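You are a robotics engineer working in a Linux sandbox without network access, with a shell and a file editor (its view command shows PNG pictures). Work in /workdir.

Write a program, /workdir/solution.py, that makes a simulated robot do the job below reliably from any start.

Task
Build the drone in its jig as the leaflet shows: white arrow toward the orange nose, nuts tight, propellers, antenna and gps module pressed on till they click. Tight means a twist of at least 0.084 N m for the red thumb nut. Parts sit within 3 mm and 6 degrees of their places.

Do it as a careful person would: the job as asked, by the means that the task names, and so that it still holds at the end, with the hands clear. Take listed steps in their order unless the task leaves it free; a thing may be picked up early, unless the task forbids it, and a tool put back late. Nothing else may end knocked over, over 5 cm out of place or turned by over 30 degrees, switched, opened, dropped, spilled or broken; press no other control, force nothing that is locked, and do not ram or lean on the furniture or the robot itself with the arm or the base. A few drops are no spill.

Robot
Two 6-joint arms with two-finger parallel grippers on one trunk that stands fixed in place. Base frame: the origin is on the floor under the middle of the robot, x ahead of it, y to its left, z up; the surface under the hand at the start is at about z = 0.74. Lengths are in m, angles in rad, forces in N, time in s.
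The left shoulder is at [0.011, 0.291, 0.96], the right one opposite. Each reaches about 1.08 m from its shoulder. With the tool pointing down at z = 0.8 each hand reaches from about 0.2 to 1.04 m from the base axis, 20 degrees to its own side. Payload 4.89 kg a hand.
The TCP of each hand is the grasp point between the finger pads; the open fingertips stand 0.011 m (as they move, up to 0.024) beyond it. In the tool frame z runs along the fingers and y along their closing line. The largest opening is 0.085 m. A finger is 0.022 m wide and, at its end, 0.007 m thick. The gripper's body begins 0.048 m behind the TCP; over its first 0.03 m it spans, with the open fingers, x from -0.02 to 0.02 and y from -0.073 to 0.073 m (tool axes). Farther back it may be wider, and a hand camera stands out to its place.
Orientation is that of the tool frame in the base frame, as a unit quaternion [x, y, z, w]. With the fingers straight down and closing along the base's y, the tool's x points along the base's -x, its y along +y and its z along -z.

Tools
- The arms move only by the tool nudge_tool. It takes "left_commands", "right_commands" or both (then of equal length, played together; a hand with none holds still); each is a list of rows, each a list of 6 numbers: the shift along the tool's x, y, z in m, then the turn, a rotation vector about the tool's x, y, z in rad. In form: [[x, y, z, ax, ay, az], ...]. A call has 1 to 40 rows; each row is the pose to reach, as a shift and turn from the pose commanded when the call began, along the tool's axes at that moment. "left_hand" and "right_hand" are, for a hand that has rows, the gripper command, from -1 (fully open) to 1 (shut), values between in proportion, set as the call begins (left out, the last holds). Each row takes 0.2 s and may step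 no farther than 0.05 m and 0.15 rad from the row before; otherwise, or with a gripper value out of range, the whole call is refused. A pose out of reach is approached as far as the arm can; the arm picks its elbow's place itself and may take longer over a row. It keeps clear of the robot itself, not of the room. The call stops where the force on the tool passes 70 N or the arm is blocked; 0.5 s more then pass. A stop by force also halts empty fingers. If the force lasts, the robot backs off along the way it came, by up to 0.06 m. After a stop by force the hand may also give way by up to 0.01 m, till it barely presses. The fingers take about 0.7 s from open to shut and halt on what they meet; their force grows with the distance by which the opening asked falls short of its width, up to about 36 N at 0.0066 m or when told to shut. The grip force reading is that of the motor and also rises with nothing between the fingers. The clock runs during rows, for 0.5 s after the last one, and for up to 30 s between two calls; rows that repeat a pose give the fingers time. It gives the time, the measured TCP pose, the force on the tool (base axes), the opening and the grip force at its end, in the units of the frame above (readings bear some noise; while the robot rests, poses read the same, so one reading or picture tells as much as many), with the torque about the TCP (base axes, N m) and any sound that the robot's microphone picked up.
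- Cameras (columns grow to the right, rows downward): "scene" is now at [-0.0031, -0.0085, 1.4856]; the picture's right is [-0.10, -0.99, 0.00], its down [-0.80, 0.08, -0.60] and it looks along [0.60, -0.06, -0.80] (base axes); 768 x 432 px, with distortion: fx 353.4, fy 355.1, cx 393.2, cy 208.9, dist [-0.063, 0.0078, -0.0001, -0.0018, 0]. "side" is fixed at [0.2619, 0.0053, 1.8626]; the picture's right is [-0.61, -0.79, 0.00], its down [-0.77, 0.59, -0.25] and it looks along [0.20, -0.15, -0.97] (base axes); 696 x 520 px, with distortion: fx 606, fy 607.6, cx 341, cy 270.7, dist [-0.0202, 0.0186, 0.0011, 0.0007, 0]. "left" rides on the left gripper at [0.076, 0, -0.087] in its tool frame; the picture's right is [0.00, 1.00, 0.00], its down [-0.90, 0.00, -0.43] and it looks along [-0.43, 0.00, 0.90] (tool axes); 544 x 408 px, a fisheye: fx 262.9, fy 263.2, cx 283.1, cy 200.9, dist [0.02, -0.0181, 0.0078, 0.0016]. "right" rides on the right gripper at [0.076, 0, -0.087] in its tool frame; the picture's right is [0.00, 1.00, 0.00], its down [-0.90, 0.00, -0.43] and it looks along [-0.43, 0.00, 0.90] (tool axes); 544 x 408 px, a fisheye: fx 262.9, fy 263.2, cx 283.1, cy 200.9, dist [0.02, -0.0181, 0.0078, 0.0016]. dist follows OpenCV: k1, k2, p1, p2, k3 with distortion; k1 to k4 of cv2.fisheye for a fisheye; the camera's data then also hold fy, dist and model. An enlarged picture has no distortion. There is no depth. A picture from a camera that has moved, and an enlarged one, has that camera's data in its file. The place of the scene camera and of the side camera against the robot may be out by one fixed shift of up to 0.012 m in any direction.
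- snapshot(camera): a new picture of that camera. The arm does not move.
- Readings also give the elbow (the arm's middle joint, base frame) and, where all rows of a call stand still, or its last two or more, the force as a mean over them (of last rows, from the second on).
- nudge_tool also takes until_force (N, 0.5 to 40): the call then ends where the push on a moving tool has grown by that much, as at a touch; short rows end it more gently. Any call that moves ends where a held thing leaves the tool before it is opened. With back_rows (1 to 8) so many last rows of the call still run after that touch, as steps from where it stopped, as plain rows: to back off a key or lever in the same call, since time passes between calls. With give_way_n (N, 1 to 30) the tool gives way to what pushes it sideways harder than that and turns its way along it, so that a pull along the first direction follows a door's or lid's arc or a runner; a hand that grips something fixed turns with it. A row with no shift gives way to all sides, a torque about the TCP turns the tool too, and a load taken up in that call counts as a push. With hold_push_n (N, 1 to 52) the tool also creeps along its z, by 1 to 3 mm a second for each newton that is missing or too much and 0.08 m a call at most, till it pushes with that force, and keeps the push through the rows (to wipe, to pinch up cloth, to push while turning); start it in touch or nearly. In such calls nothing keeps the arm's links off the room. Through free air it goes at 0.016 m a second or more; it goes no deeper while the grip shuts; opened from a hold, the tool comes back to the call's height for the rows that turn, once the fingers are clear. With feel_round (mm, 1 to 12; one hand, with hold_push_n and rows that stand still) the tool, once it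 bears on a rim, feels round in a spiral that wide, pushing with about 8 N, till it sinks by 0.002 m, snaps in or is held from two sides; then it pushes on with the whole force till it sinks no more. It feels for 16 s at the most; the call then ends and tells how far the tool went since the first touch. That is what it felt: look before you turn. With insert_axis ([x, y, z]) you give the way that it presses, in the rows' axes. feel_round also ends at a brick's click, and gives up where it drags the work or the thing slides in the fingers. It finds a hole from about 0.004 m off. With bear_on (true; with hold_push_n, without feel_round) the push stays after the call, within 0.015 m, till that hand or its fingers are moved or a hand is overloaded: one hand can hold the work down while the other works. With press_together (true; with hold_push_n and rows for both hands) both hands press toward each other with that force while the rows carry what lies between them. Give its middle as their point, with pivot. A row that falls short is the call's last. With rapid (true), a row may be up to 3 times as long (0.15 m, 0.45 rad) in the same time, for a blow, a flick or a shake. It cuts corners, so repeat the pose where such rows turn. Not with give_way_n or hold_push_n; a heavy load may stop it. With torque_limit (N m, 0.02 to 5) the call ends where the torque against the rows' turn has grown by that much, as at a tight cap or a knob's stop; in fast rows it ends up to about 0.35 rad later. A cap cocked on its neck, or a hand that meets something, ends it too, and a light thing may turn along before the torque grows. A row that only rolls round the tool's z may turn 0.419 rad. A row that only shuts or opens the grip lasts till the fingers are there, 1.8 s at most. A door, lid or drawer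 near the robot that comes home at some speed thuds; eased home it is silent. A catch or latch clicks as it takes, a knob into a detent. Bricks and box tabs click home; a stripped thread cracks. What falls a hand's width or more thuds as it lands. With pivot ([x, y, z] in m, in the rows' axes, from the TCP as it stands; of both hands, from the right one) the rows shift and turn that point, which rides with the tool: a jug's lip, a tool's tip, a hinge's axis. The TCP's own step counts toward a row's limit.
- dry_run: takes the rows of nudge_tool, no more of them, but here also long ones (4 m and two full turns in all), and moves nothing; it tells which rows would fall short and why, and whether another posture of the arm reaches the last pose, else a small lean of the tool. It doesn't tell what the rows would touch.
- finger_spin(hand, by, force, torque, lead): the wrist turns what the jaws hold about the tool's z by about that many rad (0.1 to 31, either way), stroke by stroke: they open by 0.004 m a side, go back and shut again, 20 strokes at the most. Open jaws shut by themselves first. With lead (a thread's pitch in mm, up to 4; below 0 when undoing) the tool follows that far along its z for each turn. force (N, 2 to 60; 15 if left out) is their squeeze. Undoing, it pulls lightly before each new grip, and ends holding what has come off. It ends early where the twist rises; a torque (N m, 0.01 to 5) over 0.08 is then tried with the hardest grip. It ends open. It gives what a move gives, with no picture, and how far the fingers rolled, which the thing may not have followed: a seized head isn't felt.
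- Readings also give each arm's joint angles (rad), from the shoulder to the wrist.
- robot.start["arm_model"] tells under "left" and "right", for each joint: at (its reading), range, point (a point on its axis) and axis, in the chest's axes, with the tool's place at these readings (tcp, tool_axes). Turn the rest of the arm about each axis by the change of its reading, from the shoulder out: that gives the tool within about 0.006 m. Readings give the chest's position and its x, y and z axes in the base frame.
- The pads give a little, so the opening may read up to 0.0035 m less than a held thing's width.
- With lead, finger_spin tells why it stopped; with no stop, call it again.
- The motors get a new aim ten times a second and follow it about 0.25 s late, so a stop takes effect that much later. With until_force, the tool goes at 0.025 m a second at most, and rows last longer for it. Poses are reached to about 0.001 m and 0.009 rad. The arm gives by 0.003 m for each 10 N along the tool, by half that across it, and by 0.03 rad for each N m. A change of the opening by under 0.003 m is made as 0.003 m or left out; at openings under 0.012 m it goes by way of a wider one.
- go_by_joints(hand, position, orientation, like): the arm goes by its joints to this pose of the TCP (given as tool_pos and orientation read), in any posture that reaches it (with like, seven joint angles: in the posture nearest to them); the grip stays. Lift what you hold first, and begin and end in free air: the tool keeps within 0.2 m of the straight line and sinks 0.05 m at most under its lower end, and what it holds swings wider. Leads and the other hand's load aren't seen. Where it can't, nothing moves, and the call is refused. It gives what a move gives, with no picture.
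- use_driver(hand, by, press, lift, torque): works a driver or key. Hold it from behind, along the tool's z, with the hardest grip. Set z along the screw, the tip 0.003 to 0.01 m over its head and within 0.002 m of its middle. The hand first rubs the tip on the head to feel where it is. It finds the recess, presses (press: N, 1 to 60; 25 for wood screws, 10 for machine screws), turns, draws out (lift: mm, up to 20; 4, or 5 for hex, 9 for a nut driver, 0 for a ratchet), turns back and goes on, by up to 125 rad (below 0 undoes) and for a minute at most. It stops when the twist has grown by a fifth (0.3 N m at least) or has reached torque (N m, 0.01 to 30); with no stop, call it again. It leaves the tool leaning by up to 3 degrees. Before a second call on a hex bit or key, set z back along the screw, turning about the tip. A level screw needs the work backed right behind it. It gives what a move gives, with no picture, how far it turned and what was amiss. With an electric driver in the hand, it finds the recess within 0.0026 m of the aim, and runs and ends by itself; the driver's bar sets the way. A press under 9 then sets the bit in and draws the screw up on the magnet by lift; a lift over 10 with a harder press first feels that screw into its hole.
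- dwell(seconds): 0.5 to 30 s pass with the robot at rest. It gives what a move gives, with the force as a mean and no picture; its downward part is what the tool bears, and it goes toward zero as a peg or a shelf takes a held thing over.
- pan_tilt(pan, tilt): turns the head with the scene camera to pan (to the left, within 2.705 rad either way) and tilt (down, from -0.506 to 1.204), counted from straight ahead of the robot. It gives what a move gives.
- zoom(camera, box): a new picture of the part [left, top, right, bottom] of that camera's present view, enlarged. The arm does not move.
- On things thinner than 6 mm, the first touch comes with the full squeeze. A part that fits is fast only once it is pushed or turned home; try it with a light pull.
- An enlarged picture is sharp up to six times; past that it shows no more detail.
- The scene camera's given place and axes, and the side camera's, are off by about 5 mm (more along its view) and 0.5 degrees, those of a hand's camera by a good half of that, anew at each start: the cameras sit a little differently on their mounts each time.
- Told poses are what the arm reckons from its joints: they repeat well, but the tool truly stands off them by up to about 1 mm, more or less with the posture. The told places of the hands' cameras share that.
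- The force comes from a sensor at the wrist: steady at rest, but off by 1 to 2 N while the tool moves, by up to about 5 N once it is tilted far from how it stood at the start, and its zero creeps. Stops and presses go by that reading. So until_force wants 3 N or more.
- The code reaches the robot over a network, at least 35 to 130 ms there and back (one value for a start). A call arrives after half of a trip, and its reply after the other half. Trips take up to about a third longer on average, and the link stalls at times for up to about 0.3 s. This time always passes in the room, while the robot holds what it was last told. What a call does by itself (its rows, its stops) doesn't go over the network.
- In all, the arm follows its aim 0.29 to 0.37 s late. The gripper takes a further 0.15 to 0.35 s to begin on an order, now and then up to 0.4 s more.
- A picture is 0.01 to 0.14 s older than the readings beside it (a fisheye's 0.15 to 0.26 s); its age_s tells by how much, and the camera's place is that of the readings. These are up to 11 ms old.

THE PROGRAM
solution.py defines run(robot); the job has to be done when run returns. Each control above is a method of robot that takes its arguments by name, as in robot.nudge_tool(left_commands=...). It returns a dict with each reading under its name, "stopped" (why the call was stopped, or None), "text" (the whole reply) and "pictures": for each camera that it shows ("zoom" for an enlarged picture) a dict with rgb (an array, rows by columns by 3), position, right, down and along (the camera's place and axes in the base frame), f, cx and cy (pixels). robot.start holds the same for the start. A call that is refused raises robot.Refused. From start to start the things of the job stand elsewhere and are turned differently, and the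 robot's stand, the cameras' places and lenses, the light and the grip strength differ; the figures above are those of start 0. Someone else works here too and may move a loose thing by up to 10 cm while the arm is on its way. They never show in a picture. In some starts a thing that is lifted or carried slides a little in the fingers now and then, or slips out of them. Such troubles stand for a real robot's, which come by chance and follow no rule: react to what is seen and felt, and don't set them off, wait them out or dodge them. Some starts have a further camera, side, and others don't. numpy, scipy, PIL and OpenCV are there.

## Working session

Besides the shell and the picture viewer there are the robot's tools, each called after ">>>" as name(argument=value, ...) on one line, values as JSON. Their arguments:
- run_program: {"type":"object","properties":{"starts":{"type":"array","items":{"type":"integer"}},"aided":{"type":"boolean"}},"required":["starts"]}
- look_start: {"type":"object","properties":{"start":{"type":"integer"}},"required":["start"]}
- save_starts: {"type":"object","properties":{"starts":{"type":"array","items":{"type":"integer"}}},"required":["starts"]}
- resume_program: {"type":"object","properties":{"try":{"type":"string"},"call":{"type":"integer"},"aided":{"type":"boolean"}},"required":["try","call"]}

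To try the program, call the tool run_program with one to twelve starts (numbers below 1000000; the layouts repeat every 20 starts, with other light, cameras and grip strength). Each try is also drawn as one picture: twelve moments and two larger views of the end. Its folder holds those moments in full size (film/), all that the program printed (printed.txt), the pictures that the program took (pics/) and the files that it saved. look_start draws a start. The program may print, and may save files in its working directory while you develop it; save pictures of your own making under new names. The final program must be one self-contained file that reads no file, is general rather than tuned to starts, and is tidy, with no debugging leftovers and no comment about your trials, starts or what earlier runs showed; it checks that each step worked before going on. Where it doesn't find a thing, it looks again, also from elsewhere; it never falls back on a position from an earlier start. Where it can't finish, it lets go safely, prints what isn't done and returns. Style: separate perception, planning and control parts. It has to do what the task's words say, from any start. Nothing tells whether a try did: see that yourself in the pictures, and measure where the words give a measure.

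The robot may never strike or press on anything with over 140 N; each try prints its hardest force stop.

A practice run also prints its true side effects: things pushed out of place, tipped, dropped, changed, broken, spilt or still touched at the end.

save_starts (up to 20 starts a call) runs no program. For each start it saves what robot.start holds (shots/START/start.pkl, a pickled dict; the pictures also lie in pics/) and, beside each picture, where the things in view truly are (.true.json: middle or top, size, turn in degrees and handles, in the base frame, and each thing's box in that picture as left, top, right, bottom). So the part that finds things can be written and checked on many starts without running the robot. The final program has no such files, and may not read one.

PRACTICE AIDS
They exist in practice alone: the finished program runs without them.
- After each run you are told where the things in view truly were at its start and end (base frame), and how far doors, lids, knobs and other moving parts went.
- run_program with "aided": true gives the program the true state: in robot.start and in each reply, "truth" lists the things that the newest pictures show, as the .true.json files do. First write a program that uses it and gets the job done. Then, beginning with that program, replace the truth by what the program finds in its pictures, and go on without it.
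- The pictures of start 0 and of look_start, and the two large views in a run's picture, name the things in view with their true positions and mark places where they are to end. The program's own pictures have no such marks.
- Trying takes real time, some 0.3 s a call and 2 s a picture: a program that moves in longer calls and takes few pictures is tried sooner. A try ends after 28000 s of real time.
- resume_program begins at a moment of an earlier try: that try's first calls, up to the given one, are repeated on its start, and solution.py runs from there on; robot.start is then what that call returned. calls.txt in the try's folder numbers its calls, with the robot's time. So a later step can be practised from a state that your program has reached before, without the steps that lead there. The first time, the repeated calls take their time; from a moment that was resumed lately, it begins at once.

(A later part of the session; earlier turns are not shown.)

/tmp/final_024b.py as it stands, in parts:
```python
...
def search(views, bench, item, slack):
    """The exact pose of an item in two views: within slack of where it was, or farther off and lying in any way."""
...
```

```bash
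cd /workdir && sed -n 225,330p src/f_job.py; sed -n 170,190p src/e_control.py
```

```text
        if carrier.shape is FRAME and apart(fit.pose, carrier.pose) > 1.2:
            self.bench.move_drone(carrier.pose, fit.pose)
        return fit.pose @ plan.place.seat @ plan.turn

    def line_up(self, plan, views):
        """Hold the part straight over its seat, as a picture of both shows it; returns the seat."""
        hand, item, carrier = plan.hand, plan.item, plan.place.carrier.item
        above = shift(z=plan.place.depth + 4)
        hand.travel(self.bench, plan.seat @ above @ inverse(hand.held))
        for _ in range(4):
            item.pose = hand.pose @ hand.held
            wide, close = hand.look([item, carrier], 6), hand.look([item], 10)
            fit = locate_held(close, item.shape, item.pose)
            if fit.support < SURE or abs(hand.opening - plan.grip.width) > 3.5:
                raise Mishap(f"the {item.shape.name} doesn't lie well in the fingers")
            item.pose, hand.held = fit.pose, inverse(hand.pose) @ fit.pose
            seat = self.see_seat(plan, [*views, wide])
            error = untwist(inverse(seat @ above) @ item.pose)
            if (np.abs(error) > (0.5, 0.5, 1, 0.008, 0.008, 0.008)).any():
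                hand.follow([seat @ above @ inverse(hand.held)])
            if np.abs(error[:3]).max() < 1.5 and np.abs(error[3:]).max() < 0.02:
                return seat
        raise Mishap(f"the {item.shape.name} can't be lined up")

    def lower(self, plan, seat, feel):
        """Lower the part onto its bolts, shaft or socket; tells whether it got as far as it should."""
        hand, place, down = plan.hand, plan.place, -seat[:3, 2]
        if hand.gap(seat) > place.depth:
            hand.advance(down * 8.5, 4, pace=1.2)
        if hand.gap(seat) > max(place.depth - 3, place.proud):
            if not feel:
                return False
            hand.feel_round(down)
        if hand.gap(seat) > 5:
            hand.advance(down * (hand.gap(seat) - 3), 8)
        hand.advance(down * (hand.gap(seat) + 2.5), 4, pace=1.2)
        if hand.gap(seat) > place.proud and feel:
            hand.feel_round(down)
        return hand.gap(seat) < place.proud

    def bring(self, plan):
        """Carry the held part to its place and lower it; returns its seat."""
        hand = plan.hand
        views = [] if plan.place.carrier is self.base else [self.look_at_carrier(plan)]
        for attempt in range(4):
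            seat = self.line_up(plan, views)
            if self.lower(plan, seat, feel=attempt > 0):
                return seat
            rises = np.linspace(0, plan.place.depth + 5 - hand.gap(seat), 8)[1:]
            self.pull(hand, [shift(*seat[:3, 2] * rise) @ hand.pose @ hand.held for rise in rises], 6)
        raise Mishap(f"the {plan.item.shape.name} doesn't go on")

    def screw_down(self, hand, seat):
        """Run the nut down with a light grip, unless it is nearly home; then tighten it."""
        if hand.gap(seat) > 1.8:
            hand.roll(hand.roll_room[0], hold_push_n=3)
            for _ in range(6):
                hand.roll(hand.roll_room[1], opening=21)
                hand.roll(hand.roll_room[0], THREAD_PITCH, opening=11)
                if hand.opening < 11.7:
                    raise Mishap("the thumb nut has come off its bolt")
        hand.roll(hand.roll_room.mean(), opening=21)
        for torque in TORQUES.tolist():
            turned, tight = hand.spin(12, torque, THREAD_PITCH)
            if tight and turned < 0.5:
                return
        raise Mishap("the thumb nut doesn't get tight")

    def press_home(self, hand, seat):
        for push in CLICK_PUSHES:
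            if "snap" in hand.advance(-seat[:3, 2] * (hand.gap(seat) + push), push, pace=1.5)["text"]:
                return
        if hand.gap(seat) > 0.5:
            raise Mishap("the part doesn't click home")

    def mount(self, plan):
        """Bring the held part to its place, fasten it and check that it sits."""
        hand, item, place = plan.hand, plan.item, plan.place
        seat, self.in_work = on_its_way_in(item, place), item
        if seat is None:
            seat = self.bring(plan)
        elif not self.lower(plan, seat, feel=True):
            raise Mishap(f"the {item.shape.name} is stuck")
        hand.item, item.pose = None, seat
        try:
            if place.fastening == "screw":
                self.screw_down(hand, seat)
            elif place.fastening == "click":
                self.press_home(hand, seat)
        finally:
            hand.let_go(place.depth + 15)
        fit = locate_seated(hand.look([item], 10), item.shape, seat, self.bench.covers(item, seat))
        if fit.support < SURE or not sits(item.shape, fit.pose, seat):
            raise Mishap(f"the {item.shape.name} doesn't sit in its place")
        item.pose, item.mounted, place.item, self.in_work = fit.pose, True, item, None

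    def fill_one(self, places):
        """Mount one part of a step; if need be, first put it aside, or what lies where it is to go."""
        for _ in range(PATIENCE):
            loose = max((self.bench.loose(place.shape) for place in places), key=len)
            items = [self.in_work] if self.in_work else loose
            shape = (items or places)[0].shape
            plan = self.plan(shape, items, [place for place in places if place.shape is shape])
            near = in_the_way(self.bench, plan.place) if plan.place else []
            blockers = [item for item in near if item is not plan.item]
            plan = self.take(self.plan(blockers[0].shape, blockers[:1], []) if blockers else plan)
    def roll(self, angle, lead=0.0, opening=None, **options):
        """Set the fingers, then turn about the tool's z, going along it by lead for each full turn."""
        angles = [0.0] * (4 if opening else 0) + np.linspace(0, angle, int(abs(angle) / 0.41) + 2)[1:].tolist()
        return self.nudge([[0, 0, 1e-3 * lead * a / (2 * np.pi), 0, 0, a] for a in angles], opening, **options)

    def spin(self, angle, torque, lead):
        """Turn a nut stroke by stroke; tells how far the fingers rolled and whether the torque was reached."""
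        reply = self.rig.call("finger_spin", hand=self.name, by=angle, force=20, torque=torque, lead=lead)
        return abs(reply["fingers rolled"]), "torque asked for" in (reply["stopped"] or "")

    def set_fingers(self, opening):
        return self.play([self.pose], opening)

    def let_go(self, distance):
        """Open the fingers a little and raise them."""
        self.item = None
        self.set_fingers(min(self.opening + 8, MAX_OPENING))
        self.follow([raised(self.pose, distance)], within=np.inf)

    def set_down(self):
        """Lower the held part till it touches, and let it go."""
```

```bash
cd /workdir && grep -n "finger_spin\|AUDIT" runs/032_start1027/log.txt | cut -c1-420 | head -40
```

```text
736:[560] AUDIT nut 0 at -32 rolled 0.017 wrist -4.5 the twist at the wrist rose to the torque asked for
744:[566] AUDIT nut 1 at -33 rolled 0.017 wrist -0.4 the twist at the wrist rose to the torque asked for
752:[572] AUDIT nut 2 at 30 rolled 0.122 wrist -17.2 the twist at the wrist rose to the torque asked for
760:[578] AUDIT nut 3 at 31 rolled 0.017 wrist -0.5 the twist at the wrist rose to the torque asked for
```

```bash
cd /workdir && sed -n 728,740p runs/032_start1027/log.txt | cut -c1-330; grep -n -i "spin" runs/032_start1027/log.txt | cut -c1-250 | head -20; grep -n -i "rolled" runs/032_start1027/log.txt | cut -c1-330 | head -24
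```

```text
[555] t1142 l follow<let_go r3  -> (870.1,105.8,838.2 y-179.5 l0.2) F[-0.4, -1.2, 0.2] w22.4 
[556]    fit locate_seated<mount pink propeller v[556] (870.7,106.1,783.1 y14.8 l0.5) s0.88 d(0.25 -0.50 -0.04 | 0.1 -0.5 -0.1)
[556] PRINT The drone is built.
[557] t1144 l follow<travel r6 {'left_hand': 0.529} -> (761.9,63.5,843.0 y163.2 l0.4) F[0.0, -0.6, -0.1] w19.5 
[558] t1146 l follow<run r3  -> (763.0,63.8,843.9 y162.8 l0.8) F[-0.1, -0.7, -0.2] w19.5 
[559] t1148 l advance<run r7 {'until_force': 6} -> (762.2,62.9,823.0 y162.8 l0.8) F[1.1, -1.1, 0.7] w19.5 
[560] t1160 l run<run r0 {'by': 0.4, 'force': 20, 'torque': 0.11, 'lead': 0.7} -> (762.3,63.0,823.1 y158.2 l0.8) F[-0.1, -0.4, 0.2] w19.5 STOP the twist at the wrist rose to the torque asked for
[560]    TEXT fingers rolled: 0.017
[560] AUDIT nut 0 at -32 rolled 0.017 wrist -4.5 the twist at the wrist rose to the torque asked for
[561] t1161 l set_fingers<let_go r1 {'left_hand': 0.353} -> (762.3,63.0,823.1 y158.2 l0.8) F[-0.1, -0.5, 0.1] w27.5 
[562] t1162 l follow<let_go r3  -> (762.2,63.2,853.3 y158.2 l0.8) F[-0.1, -0.9, 0.0] w27.5 
[563] t1164 l follow<travel r5 {'left_hand': 0.529} -> (760.4,0.0,843.5 y163.6 l0.3) F[-0.3, -1.2, -0.1] w19.5 
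[564] t1166 l follow<run r3  -> (760.4,0.0,843.6 y163.6 l0.3) F[-0.3, -1.0, -0.1] w19.5 
331:[260] t450 r spin<screw_down r0 {'by': 12, 'force': 20, 'torque': 0.168, 'lead': 0.7} -> (762.5,-1.2,822.5 y-147.7 l0.3) F[-0.1, -0.5, -0.5] w20.5 STOP the twist at the wrist rose to the torque asked for
333:[261] t462 r spin<screw_down r0 {'by': 12, 'force': 20, 'torque': 0.168, 'lead': 0.7} -> (762.4,-1.0,822.5 y-152.6 l0.2) F[-0.2, -1.2, -0.1] w19.5 STOP the twist at the wrist rose to the torque asked for
372:[293] t573 r spin<screw_down r0 {'by': 12, 'force': 20, 'torque': 0.168, 'lead': 0.7} -> (763.3,62.5,820.9 y-151.8 l0.5) F[0.5, -1.0, -0.4] w20.5 STOP the twist at the wrist rose to the torque asked for
374:[294] t585 r spin<screw_down r0 {'by': 12, 'force': 20, 'torque': 0.168, 'lead': 0.7} -> (763.3,62.6,820.9 y-157.9 l0.5) F[0.0, -0.8, -0.3] w19.5 STOP the twist at the wrist rose to the torque asked for
415:[326] t696 r spin<screw_down r0 {'by': 12, 'force': 20, 'torque': 0.168, 'lead': 0.7} -> (827.2,-2.3,821.6 y-179.2 l0.3) F[0.2, -0.7, -0.1] w20.5 STOP the twist at the wrist rose to the torque asked for
417:[327] t709 r spin<screw_down r0 {'by': 12, 'force': 20, 'torque': 0.168, 'lead': 0.7} -> (827.2,-2.4,821.6 y174.8 l0.2) F[-0.1, -0.7, -0.3] w19.5 STOP the twist at the wrist rose to the torque asked for
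490:[388] t886 l spin<screw_down r0 {'by': 12, 'force': 20, 'torque': 0.168, 'lead': 0.7} -> (828.3,60.6,820.5 y134.8 l0.4) F[-0.7, 0.1, 0.9] w20.5 STOP the twist at the wrist rose to the torque asked for
492:[389] t897 l spin<screw_down r0 {'by': 12, 'force': 20, 'torque': 0.168, 'lead': 0.7} -> (828.4,60.6,820.6 y133.3 l0.2) F[-0.3, -1.0, 0.6] w19.5 STOP the twist at the wrist rose to the torque asked for
332:[260]    TEXT fingers rolled: 2.758
334:[261]    TEXT fingers rolled: 0.017
373:[293]    TEXT fingers rolled: 2.653
375:[294]    TEXT fingers rolled: 0.017
416:[326]    TEXT fingers rolled: 4.206
418:[327]    TEXT fingers rolled: 0.017
491:[388]    TEXT fingers rolled: 5.079
493:[389]    TEXT fingers rolled: 0.017
735:[560]    TEXT fingers rolled: 0.017
736:[560] AUDIT nut 0 at -32 rolled 0.017 wrist -4.5 the twist at the wrist rose to the torque asked for
743:[566]    TEXT fingers rolled: 0.017
744:[566] AUDIT nut 1 at -33 rolled 0.017 wrist -0.4 the twist at the wrist rose to the torque asked for
751:[572]    TEXT fingers rolled: 0.122
752:[572] AUDIT nut 2 at 30 rolled 0.122 wrist -17.2 the twist at the wrist rose to the torque asked for
759:[578]    TEXT fingers rolled: 0.017
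760:[578] AUDIT nut 3 at 31 rolled 0.017 wrist -0.5 the twist at the wrist rose to the torque asked for
```

```bash
cd /workdir && sed -n 325,350p src/b_kit.py; grep -n "finger_spin" runs/032_start1027/calls.txt | cut -c1-260 | head -20; ls runs/032_start1027 | head -20; tail -30 runs/032_start1027/printed.txt | cut -c1-260
```

```text
        shape.path([(x, -8), (x, 8)], 21.9)
    for y in (-11.92, 11.92):
        shape.path([(11, y), (25, y)], 21.9)
    return shape


def make_nut():
    shape = Shape("thumb nut", ("red", (0, 0, 8), 6.5), count=4, symmetry=0, topples=True)
    shape.solid(circle(0, 0, 4, 8), 0, 2.5, "red")
    shape.solid(circle(0, 0, 6.5), 2.5, 11, "red")
    for z, radius in ((11, 2.29), (10.85, 6.55), (2.4, 6.75), (0, 4), (0, 2.29)):
        shape.ring(0, 0, z, radius)
    shape.post(0, 0, 4, 10, 6.88)
    shape.grips = grips((0, 0, 2.5), 13.2, ALL_ROUND, leans=[0.0]) + pinches((0, 0, 8), 13.2, ALL_ROUND)
    shape.grips += end_pinches((0, 0, 5.5), 11)
    return shape


def make_gps():
    shape = Shape("gps module", ("white", (0, 0, 12), 13), symmetry=4)
    body, patch = rectangle(-12.4, 12.4, -12.4, 12.4), rectangle(-9, 9, -9, 9)
    shape.solid(body, 0, 13.4, "white")
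    shape.solid(patch, 13.9, 14, "tan")
    for outline, z in ((body, 0.5), (body, 13.4), (patch, 14)):
        shape.path(outline, z, closed=True)
    shape.ring(0, 0, 14.45, 1.12)
260:260 450.5 s finger_spin
261:261 462.3 s finger_spin
293:293 573.0 s finger_spin
294:294 585.2 s finger_spin
326:326 696.3 s finger_spin
327:327 708.8 s finger_spin
388:388 885.7 s finger_spin
389:389 897.4 s finger_spin
560:560 1159.8 s finger_spin
566:566 1179.2 s finger_spin
572:572 1199.8 s finger_spin
578:578 1219.5 s finger_spin
calls.txt
film
film.png
fits.pkl
log.txt
pics
printed.txt
solution.py
start.pkl
state
texts.txt
views.pkl
The drone is built.
```

```bash
cd /workdir && cat > dev/au.py <<'E'
import re,glob,sys,numpy as np
rows=[]
for d in sorted(glob.glob('runs/032_start*')):
    L=open(d+'/log.txt').read().splitlines()
    spins=[];aud=[]
    for i,l in enumerate(L):
        m=re.search(r" (l|r) (spin<screw_down|run<run) r0 \{'by': ([\d.]+).*'torque': ([\d.]+).*-> \(([-\d.]+),([-\d.]+),([-\d.]+) y([-\d.]+)",l)
        if m:
            rolled=float(re.search(r'rolled: ([-\d.]+)',L[i+1]).group(1))
            rec=dict(hand=m[1],p=np.array([float(m[5]),float(m[6])]),z=float(m[7]),y=float(m[8]),rolled=rolled,tq=float(m[4]))
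            if m[2].startswith('spin'): spins.append(rec)
            else:
                rec['wrist']=float(re.search(r'wrist ([-\d.]+)',L[i+2]).group(1)); aud.append(rec)
    order=[]
    for s in spins:
        if not order or np.linalg.norm(order[-1][-1]['p']-s['p'])>10: order.append([s])
        else: order[-1].append(s)
    for a in aud:
        k=int(np.argmin([np.linalg.norm(o[-1]['p']-a['p']) for o in order]))
        o=order[k]; y0=a['y']-a['wrist']
        rows.append((k,a['rolled'],a['wrist'],(y0-o[-1]['y'])%360,[s['rolled'] for s in o],d[-4:],o[-1]['hand'],a['hand'],(a['y']-o[-1]['y'])%360))
for r in sorted(rows,key=lambda r:(r[0],r[1])): print(r[0],'rolled %.3f wrist %5.1f  dphase %5.1f mod45 %4.1f mod30 %4.1f mod60 %4.1f | end mod45 %4.1f mod30 %4.1f mod 22.5 %4.1f'%(r[1],r[2],r[3],r[3]%45,r[3]%30,r[3]%60,r[8]%45,r[8]%30,r[8]%22.5),r[4],r[5],r[6],r[7])
E
python3 dev/au.py
```

```text
0 rolled 0.000 wrist   0.5  dphase 349.0 mod45 34.0 mod30 19.0 mod60 49.0 | end mod45 34.5 mod30 19.5 mod 22.5 12.0 [2.548, 0.0] 1037 r r
0 rolled 0.000 wrist   0.2  dphase 314.8 mod45 44.8 mod30 14.8 mod60 14.8 | end mod45  0.0 mod30 15.0 mod 22.5  0.0 [2.635, 0.0] 1075 r l
0 rolled 0.000 wrist  -3.7  dphase 319.1 mod45  4.1 mod30 19.1 mod60 19.1 | end mod45  0.4 mod30 15.4 mod 22.5  0.4 [2.635, 0.087] 1087 r l
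0 rolled 0.017 wrist  -3.4  dphase 318.5 mod45  3.5 mod30 18.5 mod60 18.5 | end mod45  0.1 mod30 15.1 mod 22.5  0.1 [1.344, 0.017] 1004 r r
0 rolled 0.017 wrist  -0.4  dphase 316.2 mod45  1.2 mod30 16.2 mod60 16.2 | end mod45  0.8 mod30 15.8 mod 22.5  0.8 [2.758, 0.017] 1027 r l
0 rolled 0.017 wrist  -2.1  dphase 317.7 mod45  2.7 mod30 17.7 mod60 17.7 | end mod45  0.6 mod30 15.6 mod 22.5  0.6 [2.112, 0.0] 1052 r r
0 rolled 0.105 wrist  -7.3  dphase  54.0 mod45  9.0 mod30 24.0 mod60 54.0 | end mod45  1.7 mod30 16.7 mod 22.5  1.7 [1.763, 0.0] 1029 r l
0 rolled 0.105 wrist  -6.6  dphase 322.2 mod45  7.2 mod30 22.2 mod60 22.2 | end mod45  0.6 mod30 15.6 mod 22.5  0.6 [2.112, 0.105] 1032 r r
0 rolled 0.105 wrist  -9.3  dphase 235.2 mod45 10.2 mod30 25.2 mod60 55.2 | end mod45  0.9 mod30 15.9 mod 22.5  0.9 [2.112, 0.017] rt80 r l
0 rolled 0.122 wrist  -7.4  dphase  10.8 mod45 10.8 mod30 10.8 mod60 10.8 | end mod45  3.4 mod30  3.4 mod 22.5  3.4 [1.78, 0.017] 1000 r l
0 rolled 0.122 wrist -10.6  dphase 327.0 mod45 12.0 mod30 27.0 mod60 27.0 | end mod45  1.4 mod30 16.4 mod 22.5  1.4 [2.112, 0.0] 1086 r r
0 rolled 0.140 wrist -14.9  dphase 330.2 mod45 15.2 mod30  0.2 mod60 30.2 | end mod45  0.3 mod30 15.3 mod 22.5  0.3 [2.112, 0.017] 1021 r r
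1 rolled 0.000 wrist  -3.4  dphase   6.6 mod45  6.6 mod30  6.6 mod60  6.6 | end mod45  3.2 mod30  3.2 mod 22.5  3.2 [1.798, 0.017] 1000 r l
1 rolled 0.000 wrist  -4.0  dphase   4.5 mod45  4.5 mod30  4.5 mod60  4.5 | end mod45  0.5 mod30  0.5 mod 22.5  0.5 [2.635, 0.0] 1004 r r
1 rolled 0.000 wrist  -7.3  dphase 322.2 mod45  7.2 mod30 22.2 mod60 22.2 | end mod45 44.9 mod30 14.9 mod 22.5 22.4 [2.635, 0.0] 1032 r l
1 rolled 0.000 wrist   0.0  dphase   0.1 mod45  0.1 mod30  0.1 mod60  0.1 | end mod45  0.1 mod30  0.1 mod 22.5  0.1 [3.822, 0.0] 1037 r r
1 rolled 0.000 wrist  -6.5  dphase 321.7 mod45  6.7 mod30 21.7 mod60 21.7 | end mod45  0.2 mod30 15.2 mod 22.5  0.2 [2.635, 0.0] 1087 r l
1 rolled 0.000 wrist   0.1  dphase 262.8 mod45 37.8 mod30 22.8 mod60 22.8 | end mod45 37.9 mod30 22.9 mod 22.5 15.4 [2.112, 0.017] rt80 r l
1 rolled 0.017 wrist  -4.5  dphase 320.6 mod45  5.6 mod30 20.6 mod60 20.6 | end mod45  1.1 mod30 16.1 mod 22.5  1.1 [2.653, 0.017] 1027 r l
1 rolled 0.017 wrist  -5.2  dphase 320.6 mod45  5.6 mod30 20.6 mod60 20.6 | end mod45  0.4 mod30 15.4 mod 22.5  0.4 [2.112, 0.017] 1075 l l
1 rolled 0.105 wrist -13.0  dphase 327.5 mod45 12.5 mod30 27.5 mod60 27.5 | end mod45 44.5 mod30 14.5 mod 22.5 22.0 [2.845, 0.0] 1029 r l
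1 rolled 0.105 wrist  -9.2  dphase  54.6 mod45  9.6 mod30 24.6 mod60 54.6 | end mod45  0.4 mod30 15.4 mod 22.5  0.4 [1.745, 0.017] 1052 r l
1 rolled 0.122 wrist -18.2  dphase 331.9 mod45 16.9 mod30  1.9 mod60 31.9 | end mod45 43.7 mod30 13.7 mod 22.5 21.2 [2.112, 0.017] 1086 r r
1 rolled 0.227 wrist -18.4  dphase  22.7 mod45 22.7 mod30 22.7 mod60 22.7 | end mod45  4.3 mod30  4.3 mod 22.5  4.3 [2.653, 0.017] 1021 r r
2 rolled 0.000 wrist   1.2  dphase  36.5 mod45 36.5 mod30  6.5 mod60 36.5 | end mod45 37.7 mod30  7.7 mod 22.5 15.2 [1.78, 0.0] 1000 r l
2 rolled 0.000 wrist   0.4  dphase 353.6 mod45 38.6 mod30 23.6 mod60 53.6 | end mod45 39.0 mod30 24.0 mod 22.5 16.5 [2.653, 0.017] 1004 r r
2 rolled 0.000 wrist  -0.0  dphase 348.0 mod45 33.0 mod30 18.0 mod60 48.0 | end mod45 33.0 mod30 18.0 mod 22.5 10.5 [2.635, 0.017] 1021 r r
2 rolled 0.000 wrist   0.7  dphase  87.9 mod45 42.9 mod30 27.9 mod60 27.9 | end mod45 43.6 mod30 28.6 mod 22.5 21.1 [1.745, 0.0] 1029 r l
2 rolled 0.000 wrist   0.5  dphase 350.7 mod45 35.7 mod30 20.7 mod60 50.7 | end mod45 36.2 mod30 21.2 mod 22.5 13.7 [2.635, 0.017] 1032 r r
2 rolled 0.000 wrist  -0.5  dphase 118.2 mod45 28.2 mod30 28.2 mod60 58.2 | end mod45 27.7 mod30 27.7 mod 22.5  5.2 [1.955, 0.0] 1037 r r
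2 rolled 0.000 wrist  -0.2  dphase  86.1 mod45 41.1 mod30 26.1 mod60 26.1 | end mod45 40.9 mod30 25.9 mod 22.5 18.4 [1.763, 0.0] 1052 r r
2 rolled 0.000 wrist  -0.6  dphase  46.2 mod45  1.2 mod30 16.2 mod60 46.2 | end mod45  0.6 mod30 15.6 mod 22.5  0.6 [2.985, 0.017] 1075 l l
2 rolled 0.000 wrist  -0.3  dphase 306.7 mod45 36.7 mod30  6.7 mod60  6.7 | end mod45 36.4 mod30  6.4 mod 22.5 13.9 [2.635, 0.017] rt80 r l
2 rolled 0.122 wrist -17.2  dphase  18.8 mod45 18.8 mod30 18.8 mod60 18.8 | end mod45  1.6 mod30  1.6 mod 22.5  1.6 [4.206, 0.017] 1027 r l
2 rolled 0.122 wrist -14.4  dphase 328.5 mod45 13.5 mod30 28.5 mod60 28.5 | end mod45 44.1 mod30 14.1 mod 22.5 21.6 [2.635, 0.017] 1086 r r
2 rolled 0.209 wrist -13.1  dphase  13.5 mod45 13.5 mod30 13.5 mod60 13.5 | end mod45  0.4 mod30  0.4 mod 22.5  0.4 [2.635, 0.0] 1087 r l
3 rolled 0.000 wrist  -1.6  dphase  46.3 mod45  1.3 mod30 16.3 mod60 46.3 | end mod45 44.7 mod30 14.7 mod 22.5 22.2 [1.78, 0.017] 1000 r l
3 rolled 0.000 wrist  -0.8  dphase  89.2 mod45 44.2 mod30 29.2 mod60 29.2 | end mod45 43.4 mod30 28.4 mod 22.5 20.9 [1.833, 0.0] 1029 l l
3 rolled 0.000 wrist  -1.0  dphase 358.8 mod45 43.8 mod30 28.8 mod60 58.8 | end mod45 42.8 mod30 27.8 mod 22.5 20.3 [3.002, 0.017] 1086 r r
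3 rolled 0.017 wrist  -4.3  dphase 273.1 mod45  3.1 mod30  3.1 mod60 33.1 | end mod45 43.8 mod30 28.8 mod 22.5 21.3 [2.147, 0.017] 1021 r r
3 rolled 0.017 wrist  -0.5  dphase  30.9 mod45 30.9 mod30  0.9 mod60 30.9 | end mod45 30.4 mod30  0.4 mod 22.5  7.9 [5.079, 0.017] 1027 l l
3 rolled 0.087 wrist  -7.3  dphase  97.8 mod45  7.8 mod30  7.8 mod60 37.8 | end mod45  0.5 mod30  0.5 mod 22.5  0.5 [1.728, 0.0] 1087 l l
3 rolled 0.105 wrist -13.8  dphase 327.4 mod45 12.4 mod30 27.4 mod60 27.4 | end mod45 43.6 mod30 13.6 mod 22.5 21.1 [2.635, 0.0] 1032 r r
3 rolled 0.105 wrist -10.5  dphase 324.4 mod45  9.4 mod30 24.4 mod60 24.4 | end mod45 43.9 mod30 13.9 mod 22.5 21.4 [3.054, 0.0] 1037 r r
3 rolled 0.105 wrist  -7.8  dphase 323.1 mod45  8.1 mod30 23.1 mod60 23.1 | end mod45  0.3 mod30 15.3 mod 22.5  0.3 [2.862, 0.017] 1075 r l
3 rolled 0.105 wrist -14.5  dphase 328.8 mod45 13.8 mod30 28.8 mod60 28.8 | end mod45 44.3 mod30 14.3 mod 22.5 21.8 [2.635, 0.0] rt80 r l
3 rolled 0.122 wrist  -9.2  dphase 324.9 mod45  9.9 mod30 24.9 mod60 24.9 | end mod45  0.7 mod30 15.7 mod 22.5  0.7 [2.635, 0.0] 1004 r l
3 rolled 0.122 wrist -11.1  dphase  56.0 mod45 11.0 mod30 26.0 mod60 56.0 | end mod45 44.9 mod30 14.9 mod 22.5 22.4 [1.763, 0.017] 1052 r l
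```

```bash
cd /workdir && cmp solution.py old/v032/solution.py && echo same; grep -n "_OPT\|_L(\|open(" solution.py | head
```

```text
same
```

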